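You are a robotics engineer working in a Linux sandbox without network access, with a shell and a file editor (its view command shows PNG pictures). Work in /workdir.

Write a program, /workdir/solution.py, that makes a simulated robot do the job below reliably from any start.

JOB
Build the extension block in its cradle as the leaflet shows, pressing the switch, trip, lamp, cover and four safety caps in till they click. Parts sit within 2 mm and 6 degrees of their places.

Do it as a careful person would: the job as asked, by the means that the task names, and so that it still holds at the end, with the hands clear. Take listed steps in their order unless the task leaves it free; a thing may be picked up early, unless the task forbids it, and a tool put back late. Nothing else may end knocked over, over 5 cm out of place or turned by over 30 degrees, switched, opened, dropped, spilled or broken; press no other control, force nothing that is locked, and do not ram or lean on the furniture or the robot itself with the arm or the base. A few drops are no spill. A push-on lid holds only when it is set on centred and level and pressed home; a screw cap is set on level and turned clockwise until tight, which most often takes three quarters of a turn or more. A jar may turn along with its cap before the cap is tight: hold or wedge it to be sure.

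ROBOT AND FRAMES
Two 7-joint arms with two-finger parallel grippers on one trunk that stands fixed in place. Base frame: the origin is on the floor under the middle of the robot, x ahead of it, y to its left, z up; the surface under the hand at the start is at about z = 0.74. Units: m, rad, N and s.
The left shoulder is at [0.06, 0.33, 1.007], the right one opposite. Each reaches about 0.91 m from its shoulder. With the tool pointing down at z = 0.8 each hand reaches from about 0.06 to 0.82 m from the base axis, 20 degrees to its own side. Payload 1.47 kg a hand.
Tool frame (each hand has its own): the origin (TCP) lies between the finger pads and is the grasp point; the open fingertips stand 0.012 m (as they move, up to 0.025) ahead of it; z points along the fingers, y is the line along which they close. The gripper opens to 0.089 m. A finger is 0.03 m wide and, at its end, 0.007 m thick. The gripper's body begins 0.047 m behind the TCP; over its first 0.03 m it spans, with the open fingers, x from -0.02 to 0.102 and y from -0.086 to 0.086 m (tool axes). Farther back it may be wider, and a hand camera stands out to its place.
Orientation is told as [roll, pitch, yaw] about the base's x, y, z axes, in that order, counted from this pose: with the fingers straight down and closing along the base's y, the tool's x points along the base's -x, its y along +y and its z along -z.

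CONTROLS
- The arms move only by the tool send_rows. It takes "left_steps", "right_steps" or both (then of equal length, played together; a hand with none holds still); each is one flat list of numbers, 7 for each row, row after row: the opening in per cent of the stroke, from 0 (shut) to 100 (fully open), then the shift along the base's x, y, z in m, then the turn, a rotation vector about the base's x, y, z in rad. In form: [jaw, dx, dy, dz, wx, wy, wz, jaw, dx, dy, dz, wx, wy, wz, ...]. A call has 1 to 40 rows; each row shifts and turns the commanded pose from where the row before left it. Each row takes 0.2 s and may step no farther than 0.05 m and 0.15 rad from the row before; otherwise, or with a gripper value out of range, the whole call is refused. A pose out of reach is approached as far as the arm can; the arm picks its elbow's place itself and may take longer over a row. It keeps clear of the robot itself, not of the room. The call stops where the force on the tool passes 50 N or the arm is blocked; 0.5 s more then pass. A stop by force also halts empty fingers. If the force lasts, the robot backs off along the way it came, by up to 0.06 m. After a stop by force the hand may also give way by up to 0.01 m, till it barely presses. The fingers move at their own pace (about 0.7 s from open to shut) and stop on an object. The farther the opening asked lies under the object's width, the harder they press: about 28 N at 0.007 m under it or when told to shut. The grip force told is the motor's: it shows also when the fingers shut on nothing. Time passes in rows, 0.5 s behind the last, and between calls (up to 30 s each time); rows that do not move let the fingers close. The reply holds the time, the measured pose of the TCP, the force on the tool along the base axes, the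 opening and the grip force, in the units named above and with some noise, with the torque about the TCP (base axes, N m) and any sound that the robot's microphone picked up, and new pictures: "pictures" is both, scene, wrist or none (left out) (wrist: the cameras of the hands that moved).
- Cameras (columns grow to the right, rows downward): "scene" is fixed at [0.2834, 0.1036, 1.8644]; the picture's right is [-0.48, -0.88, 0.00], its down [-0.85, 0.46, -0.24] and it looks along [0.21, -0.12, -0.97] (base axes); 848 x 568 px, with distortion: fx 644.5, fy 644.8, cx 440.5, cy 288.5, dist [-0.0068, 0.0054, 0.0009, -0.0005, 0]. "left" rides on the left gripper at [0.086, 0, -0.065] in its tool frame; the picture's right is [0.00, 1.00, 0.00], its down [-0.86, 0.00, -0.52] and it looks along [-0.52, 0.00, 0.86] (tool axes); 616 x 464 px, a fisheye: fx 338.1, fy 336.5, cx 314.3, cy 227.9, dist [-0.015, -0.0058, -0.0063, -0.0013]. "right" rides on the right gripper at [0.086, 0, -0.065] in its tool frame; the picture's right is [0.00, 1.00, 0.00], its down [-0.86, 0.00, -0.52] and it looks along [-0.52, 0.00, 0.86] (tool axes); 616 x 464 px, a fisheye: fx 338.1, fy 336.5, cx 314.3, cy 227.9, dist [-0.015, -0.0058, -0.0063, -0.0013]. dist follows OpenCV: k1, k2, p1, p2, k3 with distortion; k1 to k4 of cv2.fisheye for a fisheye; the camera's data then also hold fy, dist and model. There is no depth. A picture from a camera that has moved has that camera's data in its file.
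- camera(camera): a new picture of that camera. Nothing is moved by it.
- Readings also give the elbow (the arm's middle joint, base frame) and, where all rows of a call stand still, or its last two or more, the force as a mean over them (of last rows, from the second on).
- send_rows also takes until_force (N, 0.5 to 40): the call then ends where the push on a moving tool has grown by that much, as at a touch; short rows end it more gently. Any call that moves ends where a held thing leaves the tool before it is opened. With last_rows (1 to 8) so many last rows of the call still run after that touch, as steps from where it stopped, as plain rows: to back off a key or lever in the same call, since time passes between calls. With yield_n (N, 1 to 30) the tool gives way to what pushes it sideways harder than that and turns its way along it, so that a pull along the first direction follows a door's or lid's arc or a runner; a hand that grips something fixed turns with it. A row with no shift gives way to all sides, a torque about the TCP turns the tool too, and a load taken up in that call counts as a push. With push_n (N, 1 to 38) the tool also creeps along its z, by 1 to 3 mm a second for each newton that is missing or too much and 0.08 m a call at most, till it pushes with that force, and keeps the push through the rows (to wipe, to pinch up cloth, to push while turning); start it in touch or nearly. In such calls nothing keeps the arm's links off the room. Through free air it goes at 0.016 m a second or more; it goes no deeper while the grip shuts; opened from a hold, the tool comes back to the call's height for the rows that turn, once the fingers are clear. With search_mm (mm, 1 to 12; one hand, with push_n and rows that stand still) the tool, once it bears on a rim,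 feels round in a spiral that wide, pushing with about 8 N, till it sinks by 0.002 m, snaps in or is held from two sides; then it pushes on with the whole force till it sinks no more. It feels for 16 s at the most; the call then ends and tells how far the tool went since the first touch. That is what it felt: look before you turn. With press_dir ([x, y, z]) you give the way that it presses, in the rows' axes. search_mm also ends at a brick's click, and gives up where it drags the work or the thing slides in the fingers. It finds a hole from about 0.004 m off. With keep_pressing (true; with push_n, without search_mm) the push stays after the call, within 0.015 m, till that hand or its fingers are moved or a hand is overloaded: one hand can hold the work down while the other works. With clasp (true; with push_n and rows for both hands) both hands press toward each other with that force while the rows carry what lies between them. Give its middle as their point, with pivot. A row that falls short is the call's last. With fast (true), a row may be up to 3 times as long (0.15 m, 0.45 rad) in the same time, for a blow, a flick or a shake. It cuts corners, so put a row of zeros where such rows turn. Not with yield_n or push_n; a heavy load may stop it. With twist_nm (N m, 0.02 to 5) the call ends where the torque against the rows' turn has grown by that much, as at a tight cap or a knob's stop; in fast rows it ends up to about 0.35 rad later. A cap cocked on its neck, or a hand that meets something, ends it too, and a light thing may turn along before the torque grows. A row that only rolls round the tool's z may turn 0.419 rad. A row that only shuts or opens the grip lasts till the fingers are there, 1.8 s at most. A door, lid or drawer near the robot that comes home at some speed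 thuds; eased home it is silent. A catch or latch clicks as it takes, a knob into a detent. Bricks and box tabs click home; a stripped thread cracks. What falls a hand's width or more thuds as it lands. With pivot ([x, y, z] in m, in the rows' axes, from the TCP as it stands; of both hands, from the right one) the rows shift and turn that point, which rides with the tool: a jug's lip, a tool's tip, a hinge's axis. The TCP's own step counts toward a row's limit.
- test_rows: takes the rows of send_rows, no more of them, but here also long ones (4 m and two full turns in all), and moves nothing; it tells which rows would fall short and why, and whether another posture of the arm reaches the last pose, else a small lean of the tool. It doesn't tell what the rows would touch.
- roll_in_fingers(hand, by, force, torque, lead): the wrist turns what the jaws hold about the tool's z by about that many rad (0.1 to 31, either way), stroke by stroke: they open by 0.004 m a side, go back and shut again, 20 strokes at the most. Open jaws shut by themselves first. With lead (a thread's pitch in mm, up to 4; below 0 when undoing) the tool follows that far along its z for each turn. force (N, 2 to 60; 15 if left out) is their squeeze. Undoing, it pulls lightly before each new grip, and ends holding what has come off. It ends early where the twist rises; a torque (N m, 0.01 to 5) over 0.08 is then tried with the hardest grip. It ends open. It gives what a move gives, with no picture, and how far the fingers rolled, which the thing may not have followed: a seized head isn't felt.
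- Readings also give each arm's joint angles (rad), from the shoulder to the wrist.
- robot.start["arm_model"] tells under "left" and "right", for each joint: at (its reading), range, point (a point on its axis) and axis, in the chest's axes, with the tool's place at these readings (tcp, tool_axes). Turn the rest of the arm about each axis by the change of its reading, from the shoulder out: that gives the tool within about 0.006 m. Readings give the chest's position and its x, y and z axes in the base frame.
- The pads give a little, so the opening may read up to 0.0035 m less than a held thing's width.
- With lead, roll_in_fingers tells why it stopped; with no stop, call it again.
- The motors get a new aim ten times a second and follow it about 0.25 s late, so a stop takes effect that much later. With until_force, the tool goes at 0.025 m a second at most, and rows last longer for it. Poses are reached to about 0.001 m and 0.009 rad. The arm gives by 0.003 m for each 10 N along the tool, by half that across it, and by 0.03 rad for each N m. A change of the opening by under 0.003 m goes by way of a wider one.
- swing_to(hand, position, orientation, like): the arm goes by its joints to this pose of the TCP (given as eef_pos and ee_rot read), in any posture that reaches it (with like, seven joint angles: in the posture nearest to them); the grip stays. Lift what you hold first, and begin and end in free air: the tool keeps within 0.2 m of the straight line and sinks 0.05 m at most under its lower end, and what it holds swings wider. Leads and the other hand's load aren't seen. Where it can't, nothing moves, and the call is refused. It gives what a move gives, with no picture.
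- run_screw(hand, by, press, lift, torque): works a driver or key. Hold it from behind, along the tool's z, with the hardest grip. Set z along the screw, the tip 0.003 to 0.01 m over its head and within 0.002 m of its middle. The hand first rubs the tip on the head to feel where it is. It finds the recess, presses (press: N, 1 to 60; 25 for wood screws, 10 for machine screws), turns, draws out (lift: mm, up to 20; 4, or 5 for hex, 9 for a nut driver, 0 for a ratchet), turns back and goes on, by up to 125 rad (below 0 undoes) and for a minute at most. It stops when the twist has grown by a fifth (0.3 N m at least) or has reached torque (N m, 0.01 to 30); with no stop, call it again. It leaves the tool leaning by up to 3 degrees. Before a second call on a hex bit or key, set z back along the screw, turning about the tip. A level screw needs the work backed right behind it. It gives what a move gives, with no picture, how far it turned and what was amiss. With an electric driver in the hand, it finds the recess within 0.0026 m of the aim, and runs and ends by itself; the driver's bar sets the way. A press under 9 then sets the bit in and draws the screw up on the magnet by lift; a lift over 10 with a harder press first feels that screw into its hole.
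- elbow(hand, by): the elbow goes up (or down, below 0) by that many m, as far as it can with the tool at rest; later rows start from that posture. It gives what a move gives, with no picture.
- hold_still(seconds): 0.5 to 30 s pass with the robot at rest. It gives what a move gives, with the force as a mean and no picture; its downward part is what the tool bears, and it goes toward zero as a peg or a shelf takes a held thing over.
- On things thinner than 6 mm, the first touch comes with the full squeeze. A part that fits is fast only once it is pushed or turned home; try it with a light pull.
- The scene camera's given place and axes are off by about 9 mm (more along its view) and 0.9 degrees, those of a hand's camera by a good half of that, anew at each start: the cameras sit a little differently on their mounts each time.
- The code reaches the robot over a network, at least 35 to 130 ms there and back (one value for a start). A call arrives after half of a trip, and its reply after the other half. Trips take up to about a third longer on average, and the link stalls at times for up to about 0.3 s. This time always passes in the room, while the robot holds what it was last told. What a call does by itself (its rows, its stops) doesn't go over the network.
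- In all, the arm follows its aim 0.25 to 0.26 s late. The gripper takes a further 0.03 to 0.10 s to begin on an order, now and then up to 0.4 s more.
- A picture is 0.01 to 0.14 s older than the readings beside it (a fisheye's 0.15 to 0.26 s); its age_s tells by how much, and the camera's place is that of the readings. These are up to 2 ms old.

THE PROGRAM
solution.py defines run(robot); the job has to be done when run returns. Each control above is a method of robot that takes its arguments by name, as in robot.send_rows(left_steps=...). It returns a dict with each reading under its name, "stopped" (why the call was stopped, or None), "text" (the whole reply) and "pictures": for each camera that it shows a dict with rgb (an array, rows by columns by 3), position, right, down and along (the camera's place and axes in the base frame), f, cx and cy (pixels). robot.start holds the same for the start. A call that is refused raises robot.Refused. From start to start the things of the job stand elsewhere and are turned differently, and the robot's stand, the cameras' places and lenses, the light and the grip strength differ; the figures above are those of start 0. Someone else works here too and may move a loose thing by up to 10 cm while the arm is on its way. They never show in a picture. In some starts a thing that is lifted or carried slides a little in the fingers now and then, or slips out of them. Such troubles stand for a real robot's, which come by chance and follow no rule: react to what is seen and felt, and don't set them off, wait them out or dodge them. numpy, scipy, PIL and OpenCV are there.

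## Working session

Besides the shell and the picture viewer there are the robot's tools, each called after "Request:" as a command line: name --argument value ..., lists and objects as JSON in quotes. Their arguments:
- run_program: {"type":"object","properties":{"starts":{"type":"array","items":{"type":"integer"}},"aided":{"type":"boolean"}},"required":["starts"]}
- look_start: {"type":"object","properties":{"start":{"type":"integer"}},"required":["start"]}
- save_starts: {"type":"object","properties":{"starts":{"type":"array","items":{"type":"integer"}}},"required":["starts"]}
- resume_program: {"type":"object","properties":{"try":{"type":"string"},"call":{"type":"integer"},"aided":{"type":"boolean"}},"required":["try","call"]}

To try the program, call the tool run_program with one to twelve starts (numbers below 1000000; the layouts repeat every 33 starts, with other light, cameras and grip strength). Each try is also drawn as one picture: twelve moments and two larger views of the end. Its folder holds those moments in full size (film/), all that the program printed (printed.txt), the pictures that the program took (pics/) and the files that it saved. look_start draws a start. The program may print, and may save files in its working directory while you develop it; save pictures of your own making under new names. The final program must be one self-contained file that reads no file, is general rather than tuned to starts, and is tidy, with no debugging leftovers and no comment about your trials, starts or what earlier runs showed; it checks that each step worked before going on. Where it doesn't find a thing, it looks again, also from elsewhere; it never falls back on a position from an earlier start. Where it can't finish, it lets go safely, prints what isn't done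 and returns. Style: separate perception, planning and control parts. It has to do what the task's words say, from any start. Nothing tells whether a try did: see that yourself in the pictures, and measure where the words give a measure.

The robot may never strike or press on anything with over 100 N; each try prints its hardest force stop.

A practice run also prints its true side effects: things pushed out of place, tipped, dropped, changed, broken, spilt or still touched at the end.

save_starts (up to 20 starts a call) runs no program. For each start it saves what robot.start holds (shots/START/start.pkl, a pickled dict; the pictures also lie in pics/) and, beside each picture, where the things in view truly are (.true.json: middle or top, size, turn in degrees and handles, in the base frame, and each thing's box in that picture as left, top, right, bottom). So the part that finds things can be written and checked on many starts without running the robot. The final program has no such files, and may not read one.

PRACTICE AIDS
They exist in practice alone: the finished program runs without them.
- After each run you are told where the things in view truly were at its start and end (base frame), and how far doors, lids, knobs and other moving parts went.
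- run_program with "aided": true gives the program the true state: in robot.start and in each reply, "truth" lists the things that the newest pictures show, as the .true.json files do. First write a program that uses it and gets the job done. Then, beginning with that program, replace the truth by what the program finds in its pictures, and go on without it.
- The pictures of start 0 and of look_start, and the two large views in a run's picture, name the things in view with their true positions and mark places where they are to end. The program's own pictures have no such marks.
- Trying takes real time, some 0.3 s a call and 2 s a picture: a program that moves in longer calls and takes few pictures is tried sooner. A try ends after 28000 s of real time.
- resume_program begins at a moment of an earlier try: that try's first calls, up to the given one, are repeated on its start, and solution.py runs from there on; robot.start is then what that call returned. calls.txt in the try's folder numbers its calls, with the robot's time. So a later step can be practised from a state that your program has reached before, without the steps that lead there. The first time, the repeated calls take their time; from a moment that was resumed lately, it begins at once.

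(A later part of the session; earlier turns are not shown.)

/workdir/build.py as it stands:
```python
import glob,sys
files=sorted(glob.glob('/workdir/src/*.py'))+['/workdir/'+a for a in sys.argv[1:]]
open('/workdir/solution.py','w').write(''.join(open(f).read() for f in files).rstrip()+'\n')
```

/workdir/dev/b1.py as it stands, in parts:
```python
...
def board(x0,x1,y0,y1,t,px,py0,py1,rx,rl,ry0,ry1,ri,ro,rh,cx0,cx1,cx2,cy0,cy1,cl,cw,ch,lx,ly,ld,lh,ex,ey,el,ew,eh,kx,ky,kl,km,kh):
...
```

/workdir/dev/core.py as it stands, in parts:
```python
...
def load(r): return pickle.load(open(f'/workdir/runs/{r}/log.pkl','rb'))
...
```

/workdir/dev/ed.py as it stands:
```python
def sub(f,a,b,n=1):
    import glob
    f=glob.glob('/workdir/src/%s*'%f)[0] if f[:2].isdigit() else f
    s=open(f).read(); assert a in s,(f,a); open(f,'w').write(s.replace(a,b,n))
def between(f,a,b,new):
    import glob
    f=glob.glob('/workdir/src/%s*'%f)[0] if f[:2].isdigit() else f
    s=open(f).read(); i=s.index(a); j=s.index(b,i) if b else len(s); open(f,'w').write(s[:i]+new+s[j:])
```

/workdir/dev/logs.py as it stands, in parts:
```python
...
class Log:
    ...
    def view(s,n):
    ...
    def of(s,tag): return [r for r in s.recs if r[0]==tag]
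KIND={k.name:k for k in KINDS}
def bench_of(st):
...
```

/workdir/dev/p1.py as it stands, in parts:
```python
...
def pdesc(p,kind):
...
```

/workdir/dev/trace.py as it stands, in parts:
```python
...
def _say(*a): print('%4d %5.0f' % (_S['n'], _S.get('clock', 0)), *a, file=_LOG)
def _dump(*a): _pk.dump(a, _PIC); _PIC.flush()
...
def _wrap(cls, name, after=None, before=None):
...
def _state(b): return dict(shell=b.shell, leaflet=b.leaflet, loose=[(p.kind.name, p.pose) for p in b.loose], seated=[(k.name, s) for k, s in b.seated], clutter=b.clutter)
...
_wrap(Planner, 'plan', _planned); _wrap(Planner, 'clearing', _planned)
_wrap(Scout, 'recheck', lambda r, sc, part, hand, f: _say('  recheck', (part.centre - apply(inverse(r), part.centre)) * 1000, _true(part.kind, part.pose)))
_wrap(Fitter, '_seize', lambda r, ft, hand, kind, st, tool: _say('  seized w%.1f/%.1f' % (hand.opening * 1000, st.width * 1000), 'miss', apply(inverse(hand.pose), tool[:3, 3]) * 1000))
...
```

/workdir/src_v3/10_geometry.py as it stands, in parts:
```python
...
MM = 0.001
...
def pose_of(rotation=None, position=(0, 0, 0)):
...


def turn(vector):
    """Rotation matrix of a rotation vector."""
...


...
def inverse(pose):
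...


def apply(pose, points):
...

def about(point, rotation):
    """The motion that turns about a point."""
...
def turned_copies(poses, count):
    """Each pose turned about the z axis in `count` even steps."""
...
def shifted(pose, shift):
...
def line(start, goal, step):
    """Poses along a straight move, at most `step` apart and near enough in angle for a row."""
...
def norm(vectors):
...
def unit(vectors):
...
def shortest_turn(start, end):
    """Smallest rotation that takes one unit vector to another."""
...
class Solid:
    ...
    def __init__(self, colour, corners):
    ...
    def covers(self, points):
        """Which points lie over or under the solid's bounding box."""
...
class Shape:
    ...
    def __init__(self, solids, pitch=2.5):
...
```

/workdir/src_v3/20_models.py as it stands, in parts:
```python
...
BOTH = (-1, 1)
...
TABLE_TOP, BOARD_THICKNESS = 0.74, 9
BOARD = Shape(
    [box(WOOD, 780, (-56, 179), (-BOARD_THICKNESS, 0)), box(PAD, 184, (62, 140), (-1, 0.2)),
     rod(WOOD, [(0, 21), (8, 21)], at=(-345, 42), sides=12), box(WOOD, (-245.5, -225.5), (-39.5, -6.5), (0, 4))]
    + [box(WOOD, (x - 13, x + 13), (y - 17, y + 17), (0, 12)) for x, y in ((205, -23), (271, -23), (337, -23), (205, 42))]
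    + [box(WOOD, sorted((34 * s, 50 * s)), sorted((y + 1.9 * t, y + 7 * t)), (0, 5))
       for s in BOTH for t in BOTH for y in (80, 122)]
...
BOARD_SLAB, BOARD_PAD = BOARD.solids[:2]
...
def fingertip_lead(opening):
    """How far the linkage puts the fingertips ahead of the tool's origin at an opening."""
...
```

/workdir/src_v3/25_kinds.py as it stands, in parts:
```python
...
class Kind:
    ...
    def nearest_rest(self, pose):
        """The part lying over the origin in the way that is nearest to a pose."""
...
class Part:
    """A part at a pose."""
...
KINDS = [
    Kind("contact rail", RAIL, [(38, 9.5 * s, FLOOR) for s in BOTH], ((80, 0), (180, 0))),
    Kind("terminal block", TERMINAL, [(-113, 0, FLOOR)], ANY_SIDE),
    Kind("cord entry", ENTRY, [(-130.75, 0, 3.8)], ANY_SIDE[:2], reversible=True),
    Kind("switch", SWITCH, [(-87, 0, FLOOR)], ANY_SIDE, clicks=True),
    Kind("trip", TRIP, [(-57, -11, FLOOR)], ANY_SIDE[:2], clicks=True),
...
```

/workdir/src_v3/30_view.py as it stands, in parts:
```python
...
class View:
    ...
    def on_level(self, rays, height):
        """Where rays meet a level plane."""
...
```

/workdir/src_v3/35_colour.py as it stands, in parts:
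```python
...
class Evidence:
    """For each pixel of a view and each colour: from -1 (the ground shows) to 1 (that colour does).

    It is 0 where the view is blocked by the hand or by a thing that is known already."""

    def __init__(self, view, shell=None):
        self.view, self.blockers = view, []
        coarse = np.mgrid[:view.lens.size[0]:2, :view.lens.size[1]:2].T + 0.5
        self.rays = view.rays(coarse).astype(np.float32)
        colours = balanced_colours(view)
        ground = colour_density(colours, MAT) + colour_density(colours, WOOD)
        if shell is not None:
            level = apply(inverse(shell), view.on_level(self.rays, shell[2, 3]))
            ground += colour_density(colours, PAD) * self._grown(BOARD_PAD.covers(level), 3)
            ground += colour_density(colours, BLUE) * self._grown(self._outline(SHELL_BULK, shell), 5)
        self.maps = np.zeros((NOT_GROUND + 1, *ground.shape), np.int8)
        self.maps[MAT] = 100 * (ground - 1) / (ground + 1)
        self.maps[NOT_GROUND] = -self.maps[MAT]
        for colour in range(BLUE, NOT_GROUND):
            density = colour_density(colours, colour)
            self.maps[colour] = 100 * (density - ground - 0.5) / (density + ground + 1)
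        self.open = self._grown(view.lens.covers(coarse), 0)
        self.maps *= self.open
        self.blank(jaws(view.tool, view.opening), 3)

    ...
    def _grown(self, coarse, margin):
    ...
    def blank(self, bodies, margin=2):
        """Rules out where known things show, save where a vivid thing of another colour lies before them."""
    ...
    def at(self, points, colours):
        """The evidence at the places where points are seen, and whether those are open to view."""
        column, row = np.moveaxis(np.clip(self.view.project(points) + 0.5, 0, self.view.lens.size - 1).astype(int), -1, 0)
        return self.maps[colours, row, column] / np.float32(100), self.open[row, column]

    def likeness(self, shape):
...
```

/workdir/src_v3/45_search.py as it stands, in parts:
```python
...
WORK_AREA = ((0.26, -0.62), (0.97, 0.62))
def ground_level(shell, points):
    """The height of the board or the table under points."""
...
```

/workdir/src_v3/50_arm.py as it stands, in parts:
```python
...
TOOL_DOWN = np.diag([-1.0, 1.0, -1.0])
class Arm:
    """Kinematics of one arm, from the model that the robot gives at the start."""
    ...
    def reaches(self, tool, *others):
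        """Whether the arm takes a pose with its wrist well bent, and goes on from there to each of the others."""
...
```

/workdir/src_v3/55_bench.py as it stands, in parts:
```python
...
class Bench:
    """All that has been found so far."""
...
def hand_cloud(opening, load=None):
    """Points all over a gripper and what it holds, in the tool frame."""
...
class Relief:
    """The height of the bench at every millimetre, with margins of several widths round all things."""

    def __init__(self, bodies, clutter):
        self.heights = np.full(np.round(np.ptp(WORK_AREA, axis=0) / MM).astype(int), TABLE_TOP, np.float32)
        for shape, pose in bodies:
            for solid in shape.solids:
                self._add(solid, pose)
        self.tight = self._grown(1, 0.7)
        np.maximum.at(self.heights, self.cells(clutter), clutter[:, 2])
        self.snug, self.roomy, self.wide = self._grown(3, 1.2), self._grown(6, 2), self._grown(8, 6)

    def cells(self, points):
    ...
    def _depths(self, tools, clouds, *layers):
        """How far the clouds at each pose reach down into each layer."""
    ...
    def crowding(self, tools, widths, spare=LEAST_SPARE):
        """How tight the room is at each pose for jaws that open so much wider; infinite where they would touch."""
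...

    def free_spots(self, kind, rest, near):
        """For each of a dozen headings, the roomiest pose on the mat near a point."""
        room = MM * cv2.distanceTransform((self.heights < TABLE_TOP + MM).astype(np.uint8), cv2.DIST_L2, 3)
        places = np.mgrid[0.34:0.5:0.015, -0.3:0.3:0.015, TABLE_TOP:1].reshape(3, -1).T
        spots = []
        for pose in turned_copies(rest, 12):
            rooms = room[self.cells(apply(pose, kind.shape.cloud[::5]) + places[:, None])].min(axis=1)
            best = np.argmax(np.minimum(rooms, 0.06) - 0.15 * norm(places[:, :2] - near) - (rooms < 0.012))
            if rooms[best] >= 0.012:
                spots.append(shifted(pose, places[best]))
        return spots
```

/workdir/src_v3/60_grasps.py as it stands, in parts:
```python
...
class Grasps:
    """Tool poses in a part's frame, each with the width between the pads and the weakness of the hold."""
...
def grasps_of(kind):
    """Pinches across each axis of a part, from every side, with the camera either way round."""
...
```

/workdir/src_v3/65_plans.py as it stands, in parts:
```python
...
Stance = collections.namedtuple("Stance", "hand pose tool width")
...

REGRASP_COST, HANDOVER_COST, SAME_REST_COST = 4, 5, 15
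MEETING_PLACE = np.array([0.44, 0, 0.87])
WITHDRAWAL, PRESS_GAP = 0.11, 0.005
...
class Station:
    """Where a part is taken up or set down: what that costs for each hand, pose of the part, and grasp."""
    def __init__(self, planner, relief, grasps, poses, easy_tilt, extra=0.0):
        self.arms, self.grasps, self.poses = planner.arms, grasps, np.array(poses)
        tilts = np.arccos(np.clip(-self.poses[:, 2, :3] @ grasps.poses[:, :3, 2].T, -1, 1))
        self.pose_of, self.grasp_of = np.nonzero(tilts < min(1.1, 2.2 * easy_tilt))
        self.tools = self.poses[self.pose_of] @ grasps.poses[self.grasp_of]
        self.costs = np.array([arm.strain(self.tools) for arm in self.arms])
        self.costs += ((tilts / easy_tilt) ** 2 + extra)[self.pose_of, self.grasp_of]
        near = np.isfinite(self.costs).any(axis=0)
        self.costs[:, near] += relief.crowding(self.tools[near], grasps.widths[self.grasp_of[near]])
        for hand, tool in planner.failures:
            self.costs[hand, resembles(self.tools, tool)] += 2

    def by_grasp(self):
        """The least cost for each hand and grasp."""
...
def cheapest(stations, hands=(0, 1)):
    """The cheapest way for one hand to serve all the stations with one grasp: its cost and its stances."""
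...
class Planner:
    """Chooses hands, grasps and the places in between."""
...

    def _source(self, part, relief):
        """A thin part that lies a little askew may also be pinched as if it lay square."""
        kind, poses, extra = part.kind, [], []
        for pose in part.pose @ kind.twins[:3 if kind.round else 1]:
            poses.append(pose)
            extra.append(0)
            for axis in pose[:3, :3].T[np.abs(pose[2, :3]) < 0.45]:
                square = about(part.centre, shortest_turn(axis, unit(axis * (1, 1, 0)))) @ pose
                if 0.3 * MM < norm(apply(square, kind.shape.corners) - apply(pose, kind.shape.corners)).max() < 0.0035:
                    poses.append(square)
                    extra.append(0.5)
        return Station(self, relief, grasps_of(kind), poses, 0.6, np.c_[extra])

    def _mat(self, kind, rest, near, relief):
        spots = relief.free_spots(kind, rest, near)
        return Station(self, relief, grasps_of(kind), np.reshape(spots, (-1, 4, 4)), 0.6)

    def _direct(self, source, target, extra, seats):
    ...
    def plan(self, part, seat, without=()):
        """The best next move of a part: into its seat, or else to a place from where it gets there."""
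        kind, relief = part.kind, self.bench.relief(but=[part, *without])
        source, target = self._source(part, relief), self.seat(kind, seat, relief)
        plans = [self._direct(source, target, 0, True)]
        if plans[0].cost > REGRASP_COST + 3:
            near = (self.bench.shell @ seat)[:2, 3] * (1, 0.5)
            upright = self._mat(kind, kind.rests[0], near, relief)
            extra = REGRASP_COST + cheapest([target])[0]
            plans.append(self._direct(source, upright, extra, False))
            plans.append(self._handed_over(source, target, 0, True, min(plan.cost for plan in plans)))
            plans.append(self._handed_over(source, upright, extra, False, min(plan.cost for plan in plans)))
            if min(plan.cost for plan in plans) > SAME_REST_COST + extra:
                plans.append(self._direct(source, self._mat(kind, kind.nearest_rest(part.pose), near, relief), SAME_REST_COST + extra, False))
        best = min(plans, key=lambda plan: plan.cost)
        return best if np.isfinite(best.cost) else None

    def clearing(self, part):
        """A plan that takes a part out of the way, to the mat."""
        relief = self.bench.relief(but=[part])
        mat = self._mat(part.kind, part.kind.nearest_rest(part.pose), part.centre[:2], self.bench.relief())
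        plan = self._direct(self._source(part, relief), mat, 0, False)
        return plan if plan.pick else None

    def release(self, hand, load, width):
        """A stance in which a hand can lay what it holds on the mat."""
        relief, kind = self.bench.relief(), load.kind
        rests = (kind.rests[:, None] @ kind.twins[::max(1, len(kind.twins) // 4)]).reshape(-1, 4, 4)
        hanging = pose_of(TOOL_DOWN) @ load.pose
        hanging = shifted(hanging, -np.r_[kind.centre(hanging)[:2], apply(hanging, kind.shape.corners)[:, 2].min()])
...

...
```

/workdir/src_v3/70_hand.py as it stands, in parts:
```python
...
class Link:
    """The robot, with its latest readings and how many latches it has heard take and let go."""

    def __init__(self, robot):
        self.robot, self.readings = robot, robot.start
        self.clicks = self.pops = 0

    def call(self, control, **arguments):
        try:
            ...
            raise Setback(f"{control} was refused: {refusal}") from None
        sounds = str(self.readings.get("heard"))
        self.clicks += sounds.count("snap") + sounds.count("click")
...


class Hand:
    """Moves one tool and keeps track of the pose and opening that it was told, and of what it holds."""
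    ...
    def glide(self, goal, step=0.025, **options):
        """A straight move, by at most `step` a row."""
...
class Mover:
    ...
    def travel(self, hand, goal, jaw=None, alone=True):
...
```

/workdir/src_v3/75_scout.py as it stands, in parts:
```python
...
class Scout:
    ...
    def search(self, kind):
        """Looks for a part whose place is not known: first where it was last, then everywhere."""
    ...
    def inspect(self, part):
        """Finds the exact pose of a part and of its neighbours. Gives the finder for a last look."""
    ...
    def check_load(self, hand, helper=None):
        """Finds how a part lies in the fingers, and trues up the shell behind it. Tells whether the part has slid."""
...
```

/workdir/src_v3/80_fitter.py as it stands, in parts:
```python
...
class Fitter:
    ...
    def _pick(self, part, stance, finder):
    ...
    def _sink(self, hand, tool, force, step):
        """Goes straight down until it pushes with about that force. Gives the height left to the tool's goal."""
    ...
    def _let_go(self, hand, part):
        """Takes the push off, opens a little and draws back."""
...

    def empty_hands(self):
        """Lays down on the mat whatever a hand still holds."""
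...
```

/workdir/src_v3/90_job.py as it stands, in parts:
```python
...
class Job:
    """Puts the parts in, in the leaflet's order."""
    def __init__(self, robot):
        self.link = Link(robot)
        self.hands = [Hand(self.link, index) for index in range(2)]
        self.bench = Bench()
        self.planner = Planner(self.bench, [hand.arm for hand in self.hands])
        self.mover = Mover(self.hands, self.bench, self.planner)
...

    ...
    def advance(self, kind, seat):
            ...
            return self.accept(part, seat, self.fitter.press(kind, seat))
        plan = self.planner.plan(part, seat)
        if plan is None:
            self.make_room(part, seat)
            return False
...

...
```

View /workdir/v/a9.png

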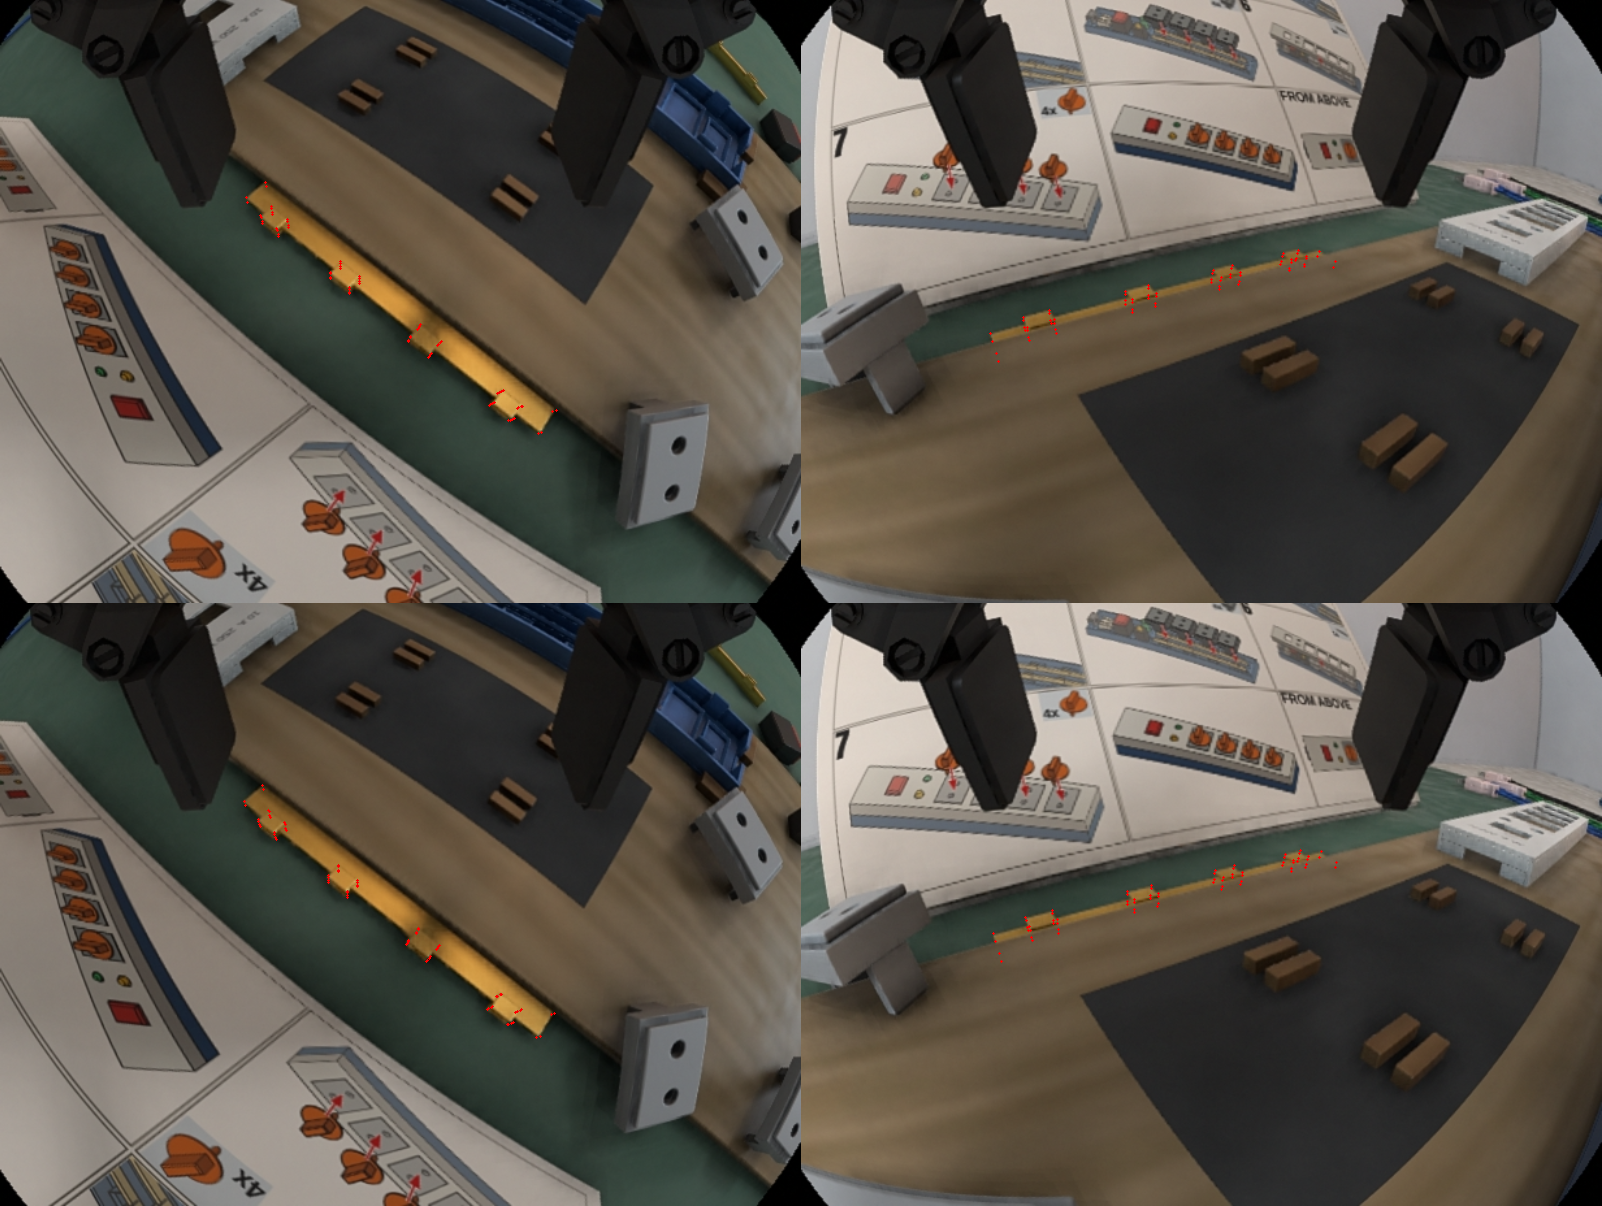

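```bash
cd /workdir && cat > /tmp/e1.py <<'E'
exec(open('/workdir/dev/ed.py').read())
# board occlusion
sub('35','''        self.view, self.blockers = view, []
''','''        self.view, self.shell, self.blockers = view, shell, []
''')
sub('35','''        if shell is not None:
            level = apply(inverse(shell), view.on_level(self.rays, shell[2, 3]))
''','''        if shell is not None:
            level = apply(inverse(shell), view.on_level(self.rays, shell[2, 3]))
            self.board = self._grown(BOARD_SLAB.covers(level), 0)
''')
sub('35','''        return self.maps[colours, row, column] / np.float32(100), self.open[row, column]
''','''        open_to_view = self.open[row, column]
        if self.shell is not None:
            low = self.board[row, column] & (points[..., 2] < self.shell[2, 3])
            open_to_view[low] &= BOARD_SLAB.covers(apply(inverse(self.shell), points[low]))
        return self.maps[colours, row, column] * open_to_view / np.float32(100), open_to_view
''')
sub('35','''        self.maps *= self.open
        self.blank(jaws''','''        self.blank(jaws''')
sub('35','It is 0 where the view is blocked by the hand or by a thing that is known already.',"It is 0 where the view is blocked by the hand, the board's edge or a thing that is known already.")
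# aims
sub('70','''    """The robot, with its latest readings and how many latches it has heard take and let go."""
''','''    """The robot, with its hands, its latest readings and how many latches it has heard take and let go."""
''')
sub('70','''        self.clicks = self.pops = 0
''','''        self.hands = [Hand(self, index) for index in range(2)]
        self.clicks = self.pops = 0
''')
sub('70','''        sounds = str(''','''        if self.readings["stopped"]:
            for hand in self.hands:
                hand.aim = hand.pose
        sounds = str(''')
sub('90','''        self.hands = [Hand(self.link, index) for index in range(2)]
        self.bench = Bench()
''','''        self.hands, self.bench = self.link.hands, Bench()
''')
# station effort
sub('65','''        self.costs = np.array([arm.strain(self.tools) for arm in self.arms])
        self.costs += ((tilts / easy_tilt) ** 2 + extra)[self.pose_of, self.grasp_of]
''','''        self.efforts = ((tilts / easy_tilt) ** 2 + extra)[self.pose_of, self.grasp_of]
        self.costs = self.efforts + [arm.strain(self.tools) for arm in self.arms]
''')
between('65','    def _source(','    def _mat(','''    def _source(self, kind, pose, relief):
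        """A part that lies a little askew may be pinched as if it lay square, a thin blade also with a lean."""
        options, centre = [(twin, 0) for twin in pose @ kind.twins[:3 if kind.round else 1]], kind.centre(pose)
        for twin, _ in list(options):
            for axis in twin[:3, :3].T[np.abs(twin[2, :3]) < 0.45]:
                square = about(centre, shortest_turn(axis, unit(axis * (1, 1, 0)))) @ twin
                if 0.3 * MM < norm(apply(square, kind.shape.corners) - apply(twin, kind.shape.corners)).max() < 0.0035:
                    options.append((square, 0.5))
        if kind.slender and abs(pose[2, 2]) > 0.9:
            options += [(about(centre, turn(lean * pose[:3, 0])) @ pose, 1.5) for lean in (-0.22, 0.22)]
        poses, extra = zip(*options)
        return Station(self, relief, grasps_of(kind), poses, 0.6, np.c_[list(extra)])

''')
sub('65','self._source(part, relief), self.seat','self._source(kind, part.pose, relief), self.seat')
sub('65','self._direct(self._source(part, relief), mat','self._direct(self._source(part.kind, part.pose, relief), mat')
sub('65','''    def release(self''','''    def dragging(self, part):
        """Stances between which shut fingertips draw a low, hemmed-in part to where it is much easier to take up."""
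        kind, relief, shell = part.kind, self.bench.relief(but=[part]), self.bench.shell
        rest, corners = kind.nearest_rest(part.pose), apply(part.pose, kind.shape.corners)
        here = self._source(kind, part.pose, relief)
        budget = min((here.grasps.weakness + here.by_grasp()).min(), 25) - DRAG_COST - (kind.centre(rest)[2] / 0.0025) ** 2
        if budget < 2:
            return None
        ground = ground_level(shell, corners).min()
        rest = shifted(rest, (*part.centre[:2], ground))
        shifts = relief.slides(kind.shape, part.pose, rest, DRAG_SHIFTS @ shell[:3, :2].T)
        shifts = shifts[ground_level(shell, part.centre + shifts) == ground]
        lying = self._source(kind, rest, relief)
        efforts = lying.efforts + lying.grasps.weakness[lying.grasp_of]
        costs = np.full(len(shifts), np.inf)
        for best in np.argsort(efforts)[:24]:
            tools = shifted(np.repeat(lying.tools[[best]], len(shifts), axis=0), shifts)
            widths = np.full(len(shifts), lying.grasps.widths[lying.grasp_of[best]])
            strain = np.min([arm.strain(tools) for arm in self.arms], axis=0)
            costs = np.minimum(costs, efforts[best] + strain + relief.crowding(tools, widths) + 8 * norm(shifts))
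        cloud = apply(part.pose, kind.shape.cloud)
        top = pose_of(shell[:3, :3], cloud[np.argmax(cloud[:, 2] - 0.2 * norm(cloud[:, :2] - part.centre[:2]))])
        for best in np.argsort(costs)[:min(10, np.sum(costs < budget))]:
            way = [top, *line(top, shifted(top, shifts[best]), 0.03)]
            cost, stances = cheapest([Station(self, relief, FINGERTIPS, [pose], 0.6) for pose in way])
            if costs[best] + cost / len(way) / 2 < budget:
                return stances[0], stances[-1]
        return None

    def release(self''')
sub('65','REGRASP_COST, HANDOVER_COST, SAME_REST_COST = 4, 5, 15\n','''DRAG_COST, REGRASP_COST, HANDOVER_COST, SAME_REST_COST = 1, 4, 5, 15
DRAG_STEPS = np.outer(BOTH, (0, 6, 12, 18, 25, 35, 50, 80, 120, 170, 230, 300)).ravel()[1:] * MM
DRAG_SHIFTS = np.array(list(itertools.product(DRAG_STEPS, repeat=2)))
FINGERTIPS = Grasps([(pose @ pose_of(TOOL_DOWN, (aside, 0, fingertip_lead(0))), 0, abs(aside) / 0.01)
                     for pose in turned_copies(np.eye(4), 12) for aside in (0, -0.01, 0.01)])
''')
sub('55','''    def free_spots(''','''    def slides(self, shape, start, end, shifts):
        """Those of the shifts for which a thing has a free way from its pose, and room in the pose in which it ends."""
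        core = shape.middle + (shape.cloud[::4] - shape.middle) * (1 - 0.003 / shape.size)
        for pose, share in [(end, 1), *((start, share) for share in np.linspace(0.04, 0.96, 24))]:
            poses = shifted(np.repeat(pose[None], len(shifts), axis=0), share * shifts)
            shifts = shifts[self._depths(poses, core, self.heights)[0] < 0.002]
        return shifts

    def free_spots(''')
sub('80','''    def empty_hands(''','''    def drag(self, part, start, end):
        """Presses lightly on a part with shut fingers and draws it along."""
        hand, shift = self.hands[start.hand], end.tool[:3, 3] - start.tool[:3, 3]
        self.planner.failures.append((hand.index, start.tool))
        self.mover.travel(hand, shifted(start.tool, 0.02 * Z), 0)
        if abs(self._sink(hand, shifted(start.tool, -0.002 * Z), 3, 0.002)) < 0.005:
            hand.glide(shifted(hand.aim, shift), 0.004, push_n=4)
            part.pose = shifted(part.pose, shift)
        hand.aim = shifted(hand.aim, Z * (hand.pose[2, 3] - hand.aim[2, 3]))
        hand.glide(shifted(hand.aim, 0.03 * Z), 0.01)

    def empty_hands(''')
sub('90','''        plan = self.planner.plan(part, seat)
        if plan is None:
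''','''        drag = self.planner.dragging(part)
        if drag:
            self.fitter.drag(part, *drag)
            return False
        plan = self.planner.plan(part, seat)
        if plan is None:
''')
sub('/workdir/dev/trace.py',"_wrap(Scout, 'recheck'","""_wrap(Planner, 'dragging', lambda r, pl, part: r and _say('  drag', 'LR'[r[0].hand], r[0].tool[:3, 3] * 1000, 'by', (r[1].tool[:3, 3] - r[0].tool[:3, 3]) * 1000))
_wrap(Scout, 'recheck'""")
E
python /tmp/e1.py && cat dev/core.py && cat > dev/p7.py <<'E'
exec(open('/workdir/dev/logs.py').read()); exec(open('/workdir/dev/p1.py').read().split('if __name__')[0].split('\n',1)[1])
np.set_printoptions(precision=1, suppress=True, linewidth=200)
for arg in sys.argv[1:]:
  run,firsts=arg.split(':'); L=Log(run); st=pickle.load(open('shots/%s/start.pkl'%run.split('start')[1],'rb')); arms=[Arm(st,s) for s in ('left','right')]
  for first in firsts.split(','):
    rec=[r for r in L.of('identify') if r[1][0]==int(first)][0]; pose=rec[3] if rec[4] is None else rec[4]
    b=bench_of(rec[5]); kind=KIND[rec[2]]; part=min((p for p in b.loose if p.kind is kind),key=lambda p:norm(p.centre-kind.centre(pose))); part.pose=pose
    seat=next(s for s in kind.seats if not any(s is t for _,t in b.seated)); pl=Planner(b,arms); t=time.time(); d=pl.dragging(part); t1=time.time()-t
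    here=pl._source(kind,pose,b.relief(but=[part])); now=(here.grasps.weakness+here.by_grasp()).min()
    p=pl.plan(part,seat)
    print(run,first,'now %.1f'%now,pdesc(p,kind),p and 'lean %.0f'%(p.pick.tool[2,1]*57))
    if d:
        sh=d[1].tool[:3,3]-d[0].tool[:3,3]; part.pose=shifted(kind.nearest_rest(pose),(*(part.centre+sh)[:2],0.74)); p=pl.plan(part,seat)
        print('     drag %.0fs'%t1,'LR'[d[0].hand],sh*1000,'tool y',d[0].tool[:3,1],'then',pdesc(p,kind),p and 'lean %.0f'%(p.pick.tool[2,1]*57))
E
python build.py; python dev/a9.py 020_start14 31 47 | grep -v with; python dev/p7.py 020_start0:24,27,30 020_start14:26,31 020_start17:19,22,41 020_start31:19 020_start28:19 017_start7:19 017_start1:19
```

```text
import glob,sys,os,pickle,time
os.environ.setdefault('OMP_NUM_THREADS','1'); os.environ.setdefault('OPENBLAS_NUM_THREADS','1')
for _f in sorted(glob.glob('/workdir/src/*.py')): exec(compile(open(_f).read(),_f,'exec'))
np.set_printoptions(precision=3,suppress=True,linewidth=200)
_R0=np.diag([-1.,1,-1])
def toolpose(last,h): return pose_of(Rotation.from_euler('xyz',last[h+'_ee_rot']).as_matrix()@_R0,last[h+'_eef_pos'])
def campose(p):
    M=np.array([p['right'],p['down'],p['along']]).T
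    u,_,vt=np.linalg.svd(M); return pose_of(u@vt,p['position'])
def load(r): return pickle.load(open(f'/workdir/runs/{r}/log.pkl','rb'))
def mkview(e,mount=NOMINAL_MOUNT,mode='tool'):
    tag,h,o,last=e; p=o['pictures'][h]
    T=toolpose(last,h) if mode=='tool' else campose(p)@inverse(NOMINAL_MOUNT)
    v=View(p,T,last[h+'_width'],mount); v.tag=tag; v.hand=h; v.truth=o.get('truth'); v.last=last; v.pic=p
    return v
def overlay(view,bodies,S=4,pad=15,box=None,gamma=0.7,block=True,res=False):
    P=[];ED=[]
    for sh,po in bodies:
        e=Edges(view,sh,po,([b for b in view.fingers() if sh is not FINGER]+[b for b in bodies if b[1] is not po]) if block else ()); e.locate(po); P.append(e.pixels); ED.append(e)
    A=np.vstack(P)
    if box is None:
        if len(A)==0: return np.zeros((10,10,3),np.uint8)
        lo=np.maximum(A.min(0)-pad,0).astype(int); hi=np.minimum(A.max(0)+pad,view.lens.size).astype(int)
    else: lo=np.array(box[:2]); hi=np.array(box[2:])
    im=view.rgb[lo[1]:hi[1],lo[0]:hi[0],::-1]
    im=cv2.resize((255*(im/255.)**gamma).astype(np.uint8),None,fx=S,fy=S,interpolation=cv2.INTER_CUBIC)
    for k,e in enumerate(ED):
        for q,a in zip(e.pixels,e.along):
            u=(q-lo+0.5)*S-0.5; d=a*S*0.5
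            cv2.line(im,tuple(((u-d)*16).astype(int)),tuple(((u+d)*16).astype(int)),[(0,0,255),(255,0,255),(0,255,255),(0,255,0)][k%4],1,cv2.LINE_AA,4)
    return np.ascontiguousarray(im[::-1,::-1])
def tile(ims,out,W=1900):
    rows=[];cur=[];w=0
    for i in ims:
        i=i[:,:W]
        if w+i.shape[1]>W and cur: rows.append(cur);cur=[];w=0
        cur.append(i);w+=i.shape[1]
    rows.append(cur)
    R=[]
    for r in rows:
        H=max(i.shape[0] for i in r); a=np.hstack([cv2.copyMakeBorder(i,0,H-i.shape[0],0,0,0) for i in r]); R.append(a)
    W=max(a.shape[1] for a in R)
    cv2.imwrite(out,np.vstack([cv2.copyMakeBorder(a,0,0,0,W-a.shape[1],0) for a in R]))
31 [760.7   4.5 742.7] tilt 80 f0.54 r0.84 s0.64 seen 9096 trust 1.59 [([0.439, 0.047, 0.747], 0), ([0.76, 0.004, 0.743], 80)]
47 [763.5   4.6 747.2] tilt 0 f0.84 r0.88 s0.44 seen 5726 trust 1.10 [([0.439, 0.047, 0.747], 0), ([0.76, 0.004, 0.743], 80)]
020_start0 24 now 9.3 18.8 R t10 cz tip[-20, 1, 7] H(70,30 z0.85) -> L t0 cy tip[20, 0, 10] SEAT lean -10
020_start0 27 now 10.2 18.9 R t10 cz tip[-60, 1, 7] H(44,51 z0.85) -> L t0 cy tip[20, 0, 9] SEAT lean -10
020_start0 30 now inf NONE None
020_start14 26 now 9.3 18.1 R t41 cz tip[-63, 7, 6] H(48,43 z0.83) -> L t0 cy tip[-20, 0, 9] SEAT lean 0
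020_start14 31 now inf NONE None
020_start17 19 now 6.5 15.3 L t0 cz tip[60, -2, 7] H(85,40 z0.84) -> R t0 cy tip[-20, 0, 9] SEAT lean 0
020_start17 22 now 3.5 5.8 R t13 cy tip[20, 0, 9] -> t0 SEAT lean -12
020_start17 41 now 6.5 15.3 L t0 cz tip[-60, 2, 7] H(44,47 z0.85) -> R t0 cy tip[20, 0, 9] SEAT lean -0
020_start31 19 now 11.1 20.3 L t0 cz tip[60, -2, 7] H(85,40 z0.84) -> R t0 cy tip[-20, 0, 9] SEAT lean -0
020_start28 19 now 3.9 13.5 L t27 cz tip[12, 1, 7] H(65,68 z0.85) -> R t0 cy tip[-20, 0, 10] SEAT lean -0
017_start7 19 now 4.5 14.8 L t11 cz tip[-31, -1, 7] H(61,37 z0.84) -> R t0 cy tip[60, 0, 9] SEAT lean -0
017_start1 19 now 1.3 3.8 L t1 cy tip[-20, 0, 9] -> t0 SEAT lean -1
```

```bash
cd /workdir && cat > /tmp/d1.py <<'E'
exec(open('/workdir/dev/logs.py').read())
np.set_printoptions(precision=1, suppress=True, linewidth=200)
for run,first in (('020_start0',30),('020_start14',31),('020_start31',19)):
    L=Log(run); st=pickle.load(open('shots/%s/start.pkl'%run.split('start')[1],'rb')); arms=[Arm(st,s) for s in ('left','right')]
    rec=[r for r in L.of('identify') if r[1][0]==int(first)][0]; pose=rec[3] if rec[4] is None else rec[4]
    b=bench_of(rec[5]); kind=KIND[rec[2]]; part=min((p for p in b.loose if p.kind is kind),key=lambda p:norm(p.centre-kind.centre(pose))); part.pose=pose
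    pl=Planner(b,arms)
    def tr(frame,ev,arg):
        if frame.f_code.co_name!='dragging': return None
        def loc(frame,ev,arg):
            if ev=='return':
                l=frame.f_locals; o=np.argsort(l['costs'])[:8]; print(run,'budget',l['budget'],len(l['shifts']),l['costs'][o],(l['shifts'][o,:2]*1000).round().tolist(),l.get('cost'),np.sort(l['efforts'])[:24],l['top'][:3,3])
            return loc
        return loc
    sys.settrace(tr); pl.dragging(part); sys.settrace(None)
    r=b.relief(but=[part]); c=r.cells(part.centre); im=np.clip((r.heights[c[0]-150:c[0]+150,c[1]-400:c[1]+400]-0.735)*8000,0,255).astype(np.uint8)
    im=cv2.cvtColor(im,cv2.COLOR_GRAY2BGR)
    for p in apply(part.pose,kind.shape.corners): q=r.cells(p); cv2.circle(im,(int(q[1]-c[1]+400),int(q[0]-c[0]+150)),1,(0,0,255))
    cv2.imwrite('/tmp/%s.png'%run,im[::-1,::-1])
cv2.imwrite('v/d1.png',np.vstack([cv2.imread('/tmp/%s.png'%r) for r in ('020_start0','020_start14','020_start31')]))
E
python /tmp/d1.py
```

```text
020_start0 budget 22.74063696726735 134 [inf inf inf inf inf inf inf inf] [[-0.0, 6.0], [6.0, 6.0], [12.0, 6.0], [18.0, 6.0], [25.0, 6.0], [35.0, 6.0], [-0.0, 12.0], [6.0, 12.0]] None [1.5 1.5 1.5 1.5 1.6 1.6 1.6 1.6 1.6 1.6 1.6 1.6 1.6 1.6 1.6 1.6 1.7 1.7 1.7 1.7 1.8 1.8 1.8 1.8] [ 0.7 -0.1  0.7]
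020_start14 budget 22.74063696726735 103 [inf inf inf inf inf inf inf inf] [[-0.0, 6.0], [6.0, 6.0], [12.0, 6.0], [18.0, 6.0], [25.0, 6.0], [35.0, 6.0], [-0.0, 12.0], [6.0, 12.0]] None [1.5 1.5 1.5 1.5 1.6 1.6 1.6 1.6 1.6 1.6 1.6 1.6 1.6 1.6 1.6 1.6 1.7 1.7 1.7 1.7 1.8 1.8 1.8 1.8] [0.8 0.  0.7]
020_start31 budget 8.886662336256773 84 [inf inf inf inf inf inf inf inf] [[-6.0, 6.0], [0.0, 6.0], [6.0, 6.0], [12.0, 6.0], [18.0, 6.0], [25.0, 6.0], [35.0, 6.0], [-6.0, 12.0]] None [1.5 1.5 1.5 1.5 1.6 1.6 1.6 1.6 1.6 1.6 1.6 1.6 1.6 1.6 1.6 1.6 1.7 1.7 1.7 1.7 1.8 1.8 1.8 1.8] [0.7 0.  0.7]
```

View /workdir/v/d1.png

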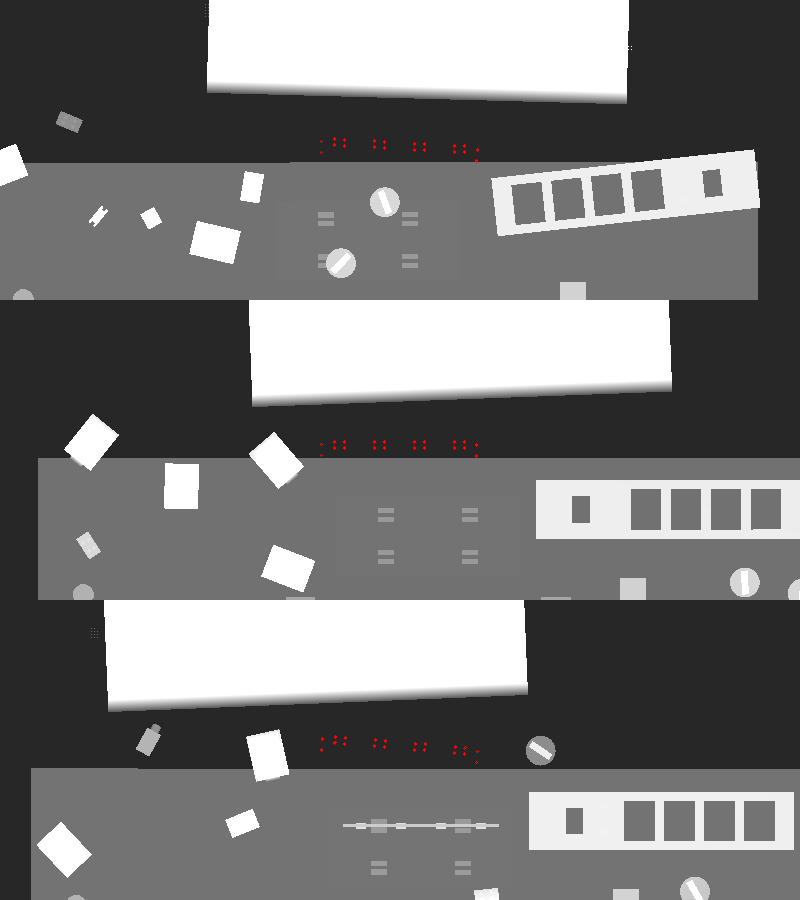

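```bash
cd /workdir && cat > /tmp/e2.py <<'E'
exec(open('/workdir/dev/ed.py').read())
between('65','    def dragging(','    def release(','''    def _ease(self, kind, pose, shifts, relief):
        """What it would cost to take up a part that lies level, after each of some shifts."""
        bare = self._source(kind, pose, Relief(((BOARD, self.bench.shell),) * int(ground_level(self.bench.shell, kind.centre(pose)) > TABLE_TOP)))
        weakness, widths = (values[bare.grasp_of] for values in (bare.grasps.weakness, bare.grasps.widths))
        costs = np.full(len(shifts), np.inf)
        for best in np.argsort(weakness + bare.costs.min(axis=0))[:40]:
            tools = shifted(np.repeat(bare.tools[[best]], len(shifts), axis=0), shifts)
            strain = np.min([arm.strain(tools) for arm in self.arms], axis=0)
            costs = np.minimum(costs, weakness[best] + bare.efforts[best] + strain + relief.crowding(tools, np.full(len(tools), widths[best])))
        return costs

    def dragging(self, part):
        """Stances between which shut fingertips draw a low, hemmed-in part to where it is much easier to take up."""
        kind, relief, shell = part.kind, self.bench.relief(but=[part]), self.bench.shell
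        rest, cloud = kind.nearest_rest(part.pose), apply(part.pose, kind.shape.cloud)
        here = self._source(kind, part.pose, relief)
        budget = min((here.grasps.weakness + here.by_grasp()).min(), 25) - DRAG_COST - (kind.centre(rest)[2] / 0.0025) ** 2
        if budget < 2:
            return None
        ground = ground_level(shell, cloud).min()
        rest = shifted(rest, (*part.centre[:2], ground))
        shifts = relief.slides(kind.shape, part.pose, rest, DRAG_SHIFTS @ shell[:3, :2].T)
        shifts = shifts[ground_level(shell, part.centre + shifts) == ground]
        costs = self._ease(kind, rest, shifts, relief) + 8 * norm(shifts)
        top = pose_of(shell[:3, :3], cloud[np.argmax(cloud[:, 2] - 0.2 * norm(cloud[:, :2] - part.centre[:2]))])
        for best in np.argsort(costs)[:min(10, np.sum(costs < budget))]:
            way = [top, *line(top, shifted(top, shifts[best]), 0.03)]
            cost, stances = cheapest([Station(self, relief, FINGERTIPS, [pose], 0.6) for pose in way])
            if costs[best] + cost / len(way) / 2 < budget:
                return stances[0], stances[-1]
        return None

''')
sub('65','''Relief(((BOARD, self.bench.shell),) * int(ground_level(self.bench.shell, kind.centre(pose)) > TABLE_TOP)))''','''Relief(floor=apply(pose, kind.shape.corners)[:, 2].min()))''')
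sub('55','''    def __init__(self, bodies, clutter):
        self.heights = np.full(np.round(np.ptp(WORK_AREA, axis=0) / MM).astype(int), TABLE_TOP, np.float32)''','''    def __init__(self, bodies=(), clutter=np.empty((0, 3)), floor=TABLE_TOP):
        self.heights = np.full(np.round(np.ptp(WORK_AREA, axis=0) / MM).astype(int), floor, np.float32)''')
E
python /tmp/e2.py; sed -i "s/np.sort(l\['efforts'\])\[:24\],//" /tmp/d1.py; python /tmp/d1.py;  python dev/p7.py 020_start0:24,27,30 020_start14:26,31 020_start17:19 020_start31:19
cat > dev/resume.py <<'E'


def _resumed(robot, run, record):
    """A Job in the state that an earlier run had at an identify record (first view number)."""
    import types
    recs = []
    with open(f'/workdir/runs/{run}/log.pks', 'rb') as f:
        try:
            while True: recs.append(_pk.load(f))
        except EOFError: pass
    now, first = robot.start, _pk.load(open('/workdir/shots/%s/start.pkl' % (int(run.split('start')[1])), 'rb'))
    proxy = types.SimpleNamespace(start=first, Refused=robot.Refused, **{k: getattr(robot, k) for k in ('send_rows', 'test_rows', 'swing_to', 'hold_still', 'camera')})
    job = Job(proxy); job.link.readings = now; _S['job'] = job; _S['truth'] = now.get('truth')
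    for hand, mount in zip(job.hands, [r for r in recs if r[0] == 'survey'][0][2]):
        hand.mount, hand.aim, hand.jaw = mount, hand.pose, hand.opening
    st = [r for r in recs if r[0] == 'identify' and r[1][0] == record][0][5]; K = {k.name: k for k in KINDS}; b = job.bench
    b.shell, b.leaflet, b.clutter = st['shell'], st['leaflet'], st['clutter']
    b.loose = [Part(K[n], p) for n, p in st['loose']]
    b.seated = [(K[n], next(x for x in K[n].seats if np.allclose(x, s))) for n, s in st['seated']]
    _dump('survey', _state(b), [h.mount for h in job.hands])
    return job
E
```

```text
020_start0 budget 22.74063696726735 134 [7.2 7.3 7.7 7.8 7.9 7.9 8.  8.1] [[18.0, -230.0], [25.0, -230.0], [12.0, 230.0], [18.0, 230.0], [25.0, -300.0], [18.0, -300.0], [25.0, 230.0], [35.0, -300.0]] 5.798943527871834 [ 0.7 -0.1  0.7]
020_start14 budget 22.74063696726735 103 [11.2 11.2 11.3 11.4 11.4 11.5 11.5 11.8] [[18.0, -80.0], [18.0, -120.0], [18.0, -50.0], [25.0, -120.0], [18.0, -170.0], [18.0, -35.0], [25.0, -170.0], [18.0, -230.0]] inf [0.8 0.  0.7]
020_start31 budget 8.886662336256773 84 [8.1 8.1 8.1 8.2 8.2 8.5 8.7 9. ] [[12.0, -50.0], [12.0, -35.0], [12.0, -25.0], [12.0, -18.0], [12.0, -12.0], [12.0, -6.0], [12.0, -0.0], [12.0, 6.0]] inf [0.7 0.  0.7]
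020_start0 24 now 9.3 18.8 R t10 cz tip[-20, 1, 7] H(70,30 z0.85) -> L t0 cy tip[20, 0, 10] SEAT lean -10
020_start0 27 now 10.2 18.9 R t10 cz tip[-60, 1, 7] H(44,51 z0.85) -> L t0 cy tip[20, 0, 9] SEAT lean -10
     drag 1s R [  18.3 -230.     0. ] tool y [ 0.5  0.9 -0. ] then 14.9 R tnan cz tip[20, 1, 7] H(81,42 z0.85) -> L t0 cy tip[-20, 0, 10] SEAT lean -0
020_start0 30 now inf NONE None
     drag 2s R [  18.3 -300.     0. ] tool y [ 0.5  0.9 -0. ] then 15.0 R tnan cz tip[-20, 2, 7] H(70,30 z0.85) -> L t0 cy tip[20, 0, 10] SEAT lean -0
020_start14 26 now 9.3 18.1 R t41 cz tip[-63, 7, 6] H(48,43 z0.83) -> L t0 cy tip[-20, 0, 9] SEAT lean 0
020_start14 31 now inf NONE None
020_start17 19 now 6.5 15.3 L t0 cz tip[60, -2, 7] H(85,40 z0.84) -> R t0 cy tip[-20, 0, 9] SEAT lean 0
020_start31 19 now 11.1 20.3 L t0 cz tip[60, -2, 7] H(85,40 z0.84) -> R t0 cy tip[-20, 0, 9] SEAT lean -0<string>:4: RuntimeWarning: invalid value encountered in arccos
```

```bash
cd /workdir && cat > /tmp/e3.py <<'E'
exec(open('/workdir/dev/ed.py').read())
between('65','FINGERTIPS =','MEETING_PLACE','''FINGERTIPS = Grasps([(pose @ pose_of(TOOL_DOWN @ turn(pitch * Y)) @ pose_of(position=(aside, 0, -fingertip_lead(0))), 0, abs(aside) / 0.01)
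                     for pose in turned_copies(np.eye(4), 12) for s in BOTH
                     for pitch, aside in ((0, 0), (0, 0.01 * s), (0.3 * s, 0.0146 * s), (0.6 * s, 0.0146 * s))])
''')
sub('80','push_n=4)','push_n=4, press_dir=[0, 0, -1])')
E
python /tmp/e3.py; python -c "
exec(open('dev/core.py').read())
print([round(apply(g,hand_cloud(0))[:,2].min()*1000,1) for g in FINGERTIPS.poses[:8]])"; python dev/p7.py 020_start0:30 020_start14:26,31 020_start31:19 2>/dev/null
cat > dev/x_flat.py <<'E'


def _go(robot):
    job = _resumed(robot, '020_start0', 30); b = job.bench; kind = KINDS[0]
    part = next(p for p in b.loose if p.kind is kind)
    job.scout.inspect(part)
    job.fitter.drag(part, *job.planner.dragging(part))
    hand = job.hands[1]
    _say('after drag', hand.link.readings['text'][:300])
    for x, pitch, lean in ((20, 0, 0), (60, 0, 0), (20, 0, 10), (20, 0, -10), (0, 30, 0), (20, 30, 0), (0, 0, 0), (20, 15, 10)):
        try:
            if part not in b.loose:
                job.scout.search(kind); part = next(p for p in b.loose if p.kind is kind)
            finder = job.scout.inspect(part)
            along = unit(part.pose[:3, 0] * (1, 1, 0)); along *= np.sign(along[1]); across = np.cross(along, Z)
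            width = 0.0148 if abs(x) > 6 else 0.0115
            best = None
            for flip in BOTH:
                R = turn(np.radians(-lean) * along) @ turn(np.radians(pitch) * across) @ np.transpose([np.cross(flip * across, -Z), flip * across, -Z])
                mid = apply(part.pose, np.array([0, 0, width / 2])) + along * x * MM
                tool = pose_of(R, mid - R[:, 2] * fingertip_lead(width))
                cloud = apply(tool, hand_cloud(width)); low = cloud[cloud[:, 2] < cloud[:, 2].min() + 0.0003].mean(axis=0)
                tool = shifted(tool, Z * (TABLE_TOP + 0.0005 - cloud[:, 2].min()) + along * ((mid - low) @ along + 0.004 * np.sign(pitch) * np.sign((low - mid) @ along)) * bool(pitch))
                if hand.arm.reaches(tool) and (best is None or hand.arm.strain(tool) < hand.arm.strain(best)): best = tool
            _say('TRY', x, pitch, lean, 'tool y', best[:3, 1], 'z', best[:3, 2], 'rail z', part.pose[:3, 2], 'crowd', b.relief(but=[part]).crowding(best[None], np.array([width])))
            stance = Stance(1, part.pose, best, width)
            job.fitter._pick(part, stance, finder)
            down = hand.aim
            hand.glide(shifted(down, 0.04 * Z), 0.025)
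            for k in range(2):
                hand.glide(shifted(hand.aim, -0.12 * X), 0.04); hand.glide(pose_of(turn(0.5 * along) @ hand.aim[:3, :3], hand.aim[:3, 3] + 0.04 * Z)); hand.glide(shifted(down, 0.04 * Z), 0.04)
            job.scout.check_load(hand); _say('HELD w%.1f' % (hand.opening * 1000), [(t['centre'], t['tilt'], t['foot_top_z']) for t in _S['truth'] if 'rail' in t['name']])
            hand.glide(shifted(down, 0.001 * Z), 0.01); job.fitter._let_go(hand, part)
        except Setback:
            job.fitter.empty_hands()
_run = _go
E
python build.py dev/trace.py dev/resume.py dev/x_flat.py
```

```text
[np.float64(0.2), np.float64(0.2), np.float64(0.2), np.float64(0.2), np.float64(0.2), np.float64(0.2), np.float64(0.2), np.float64(0.2)]
020_start0 30 now inf NONE None
     drag 3s R [  18.3 -230.     0. ] tool y [-0.9  0.5 -0. ] then 14.9 R tnan cz tip[20, 1, 7] H(52,48 z0.85) -> L t0 cy tip[-20, 0, 10] SEAT lean -0
020_start14 26 now 9.3 18.1 R t41 cz tip[-63, 7, 6] H(48,43 z0.83) -> L t0 cy tip[-20, 0, 9] SEAT lean 0
020_start14 31 now inf NONE None
     drag 1s R [ 18. -80.   0.] tool y [-0.  1. -0.] then 19.3 R t10 cz tip[60, 1, 7] H(69,49 z0.87) -> L t0 cy tip[-20, 0, 9] SEAT lean -10
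020_start31 19 now 11.1 20.3 L t0 cz tip[60, -2, 7] H(85,40 z0.84) -> R t0 cy tip[-20, 0, 9] SEAT lean -0
     drag 1s L [ 12. -50.  -0.] tool y [-0.5 -0.9 -0. ] then 16.4 R t15 cz tip[-52, 2, 7] H(26,65 z0.85) -> L t0 cy tip[20, 0, 9] SEAT lean -0
```

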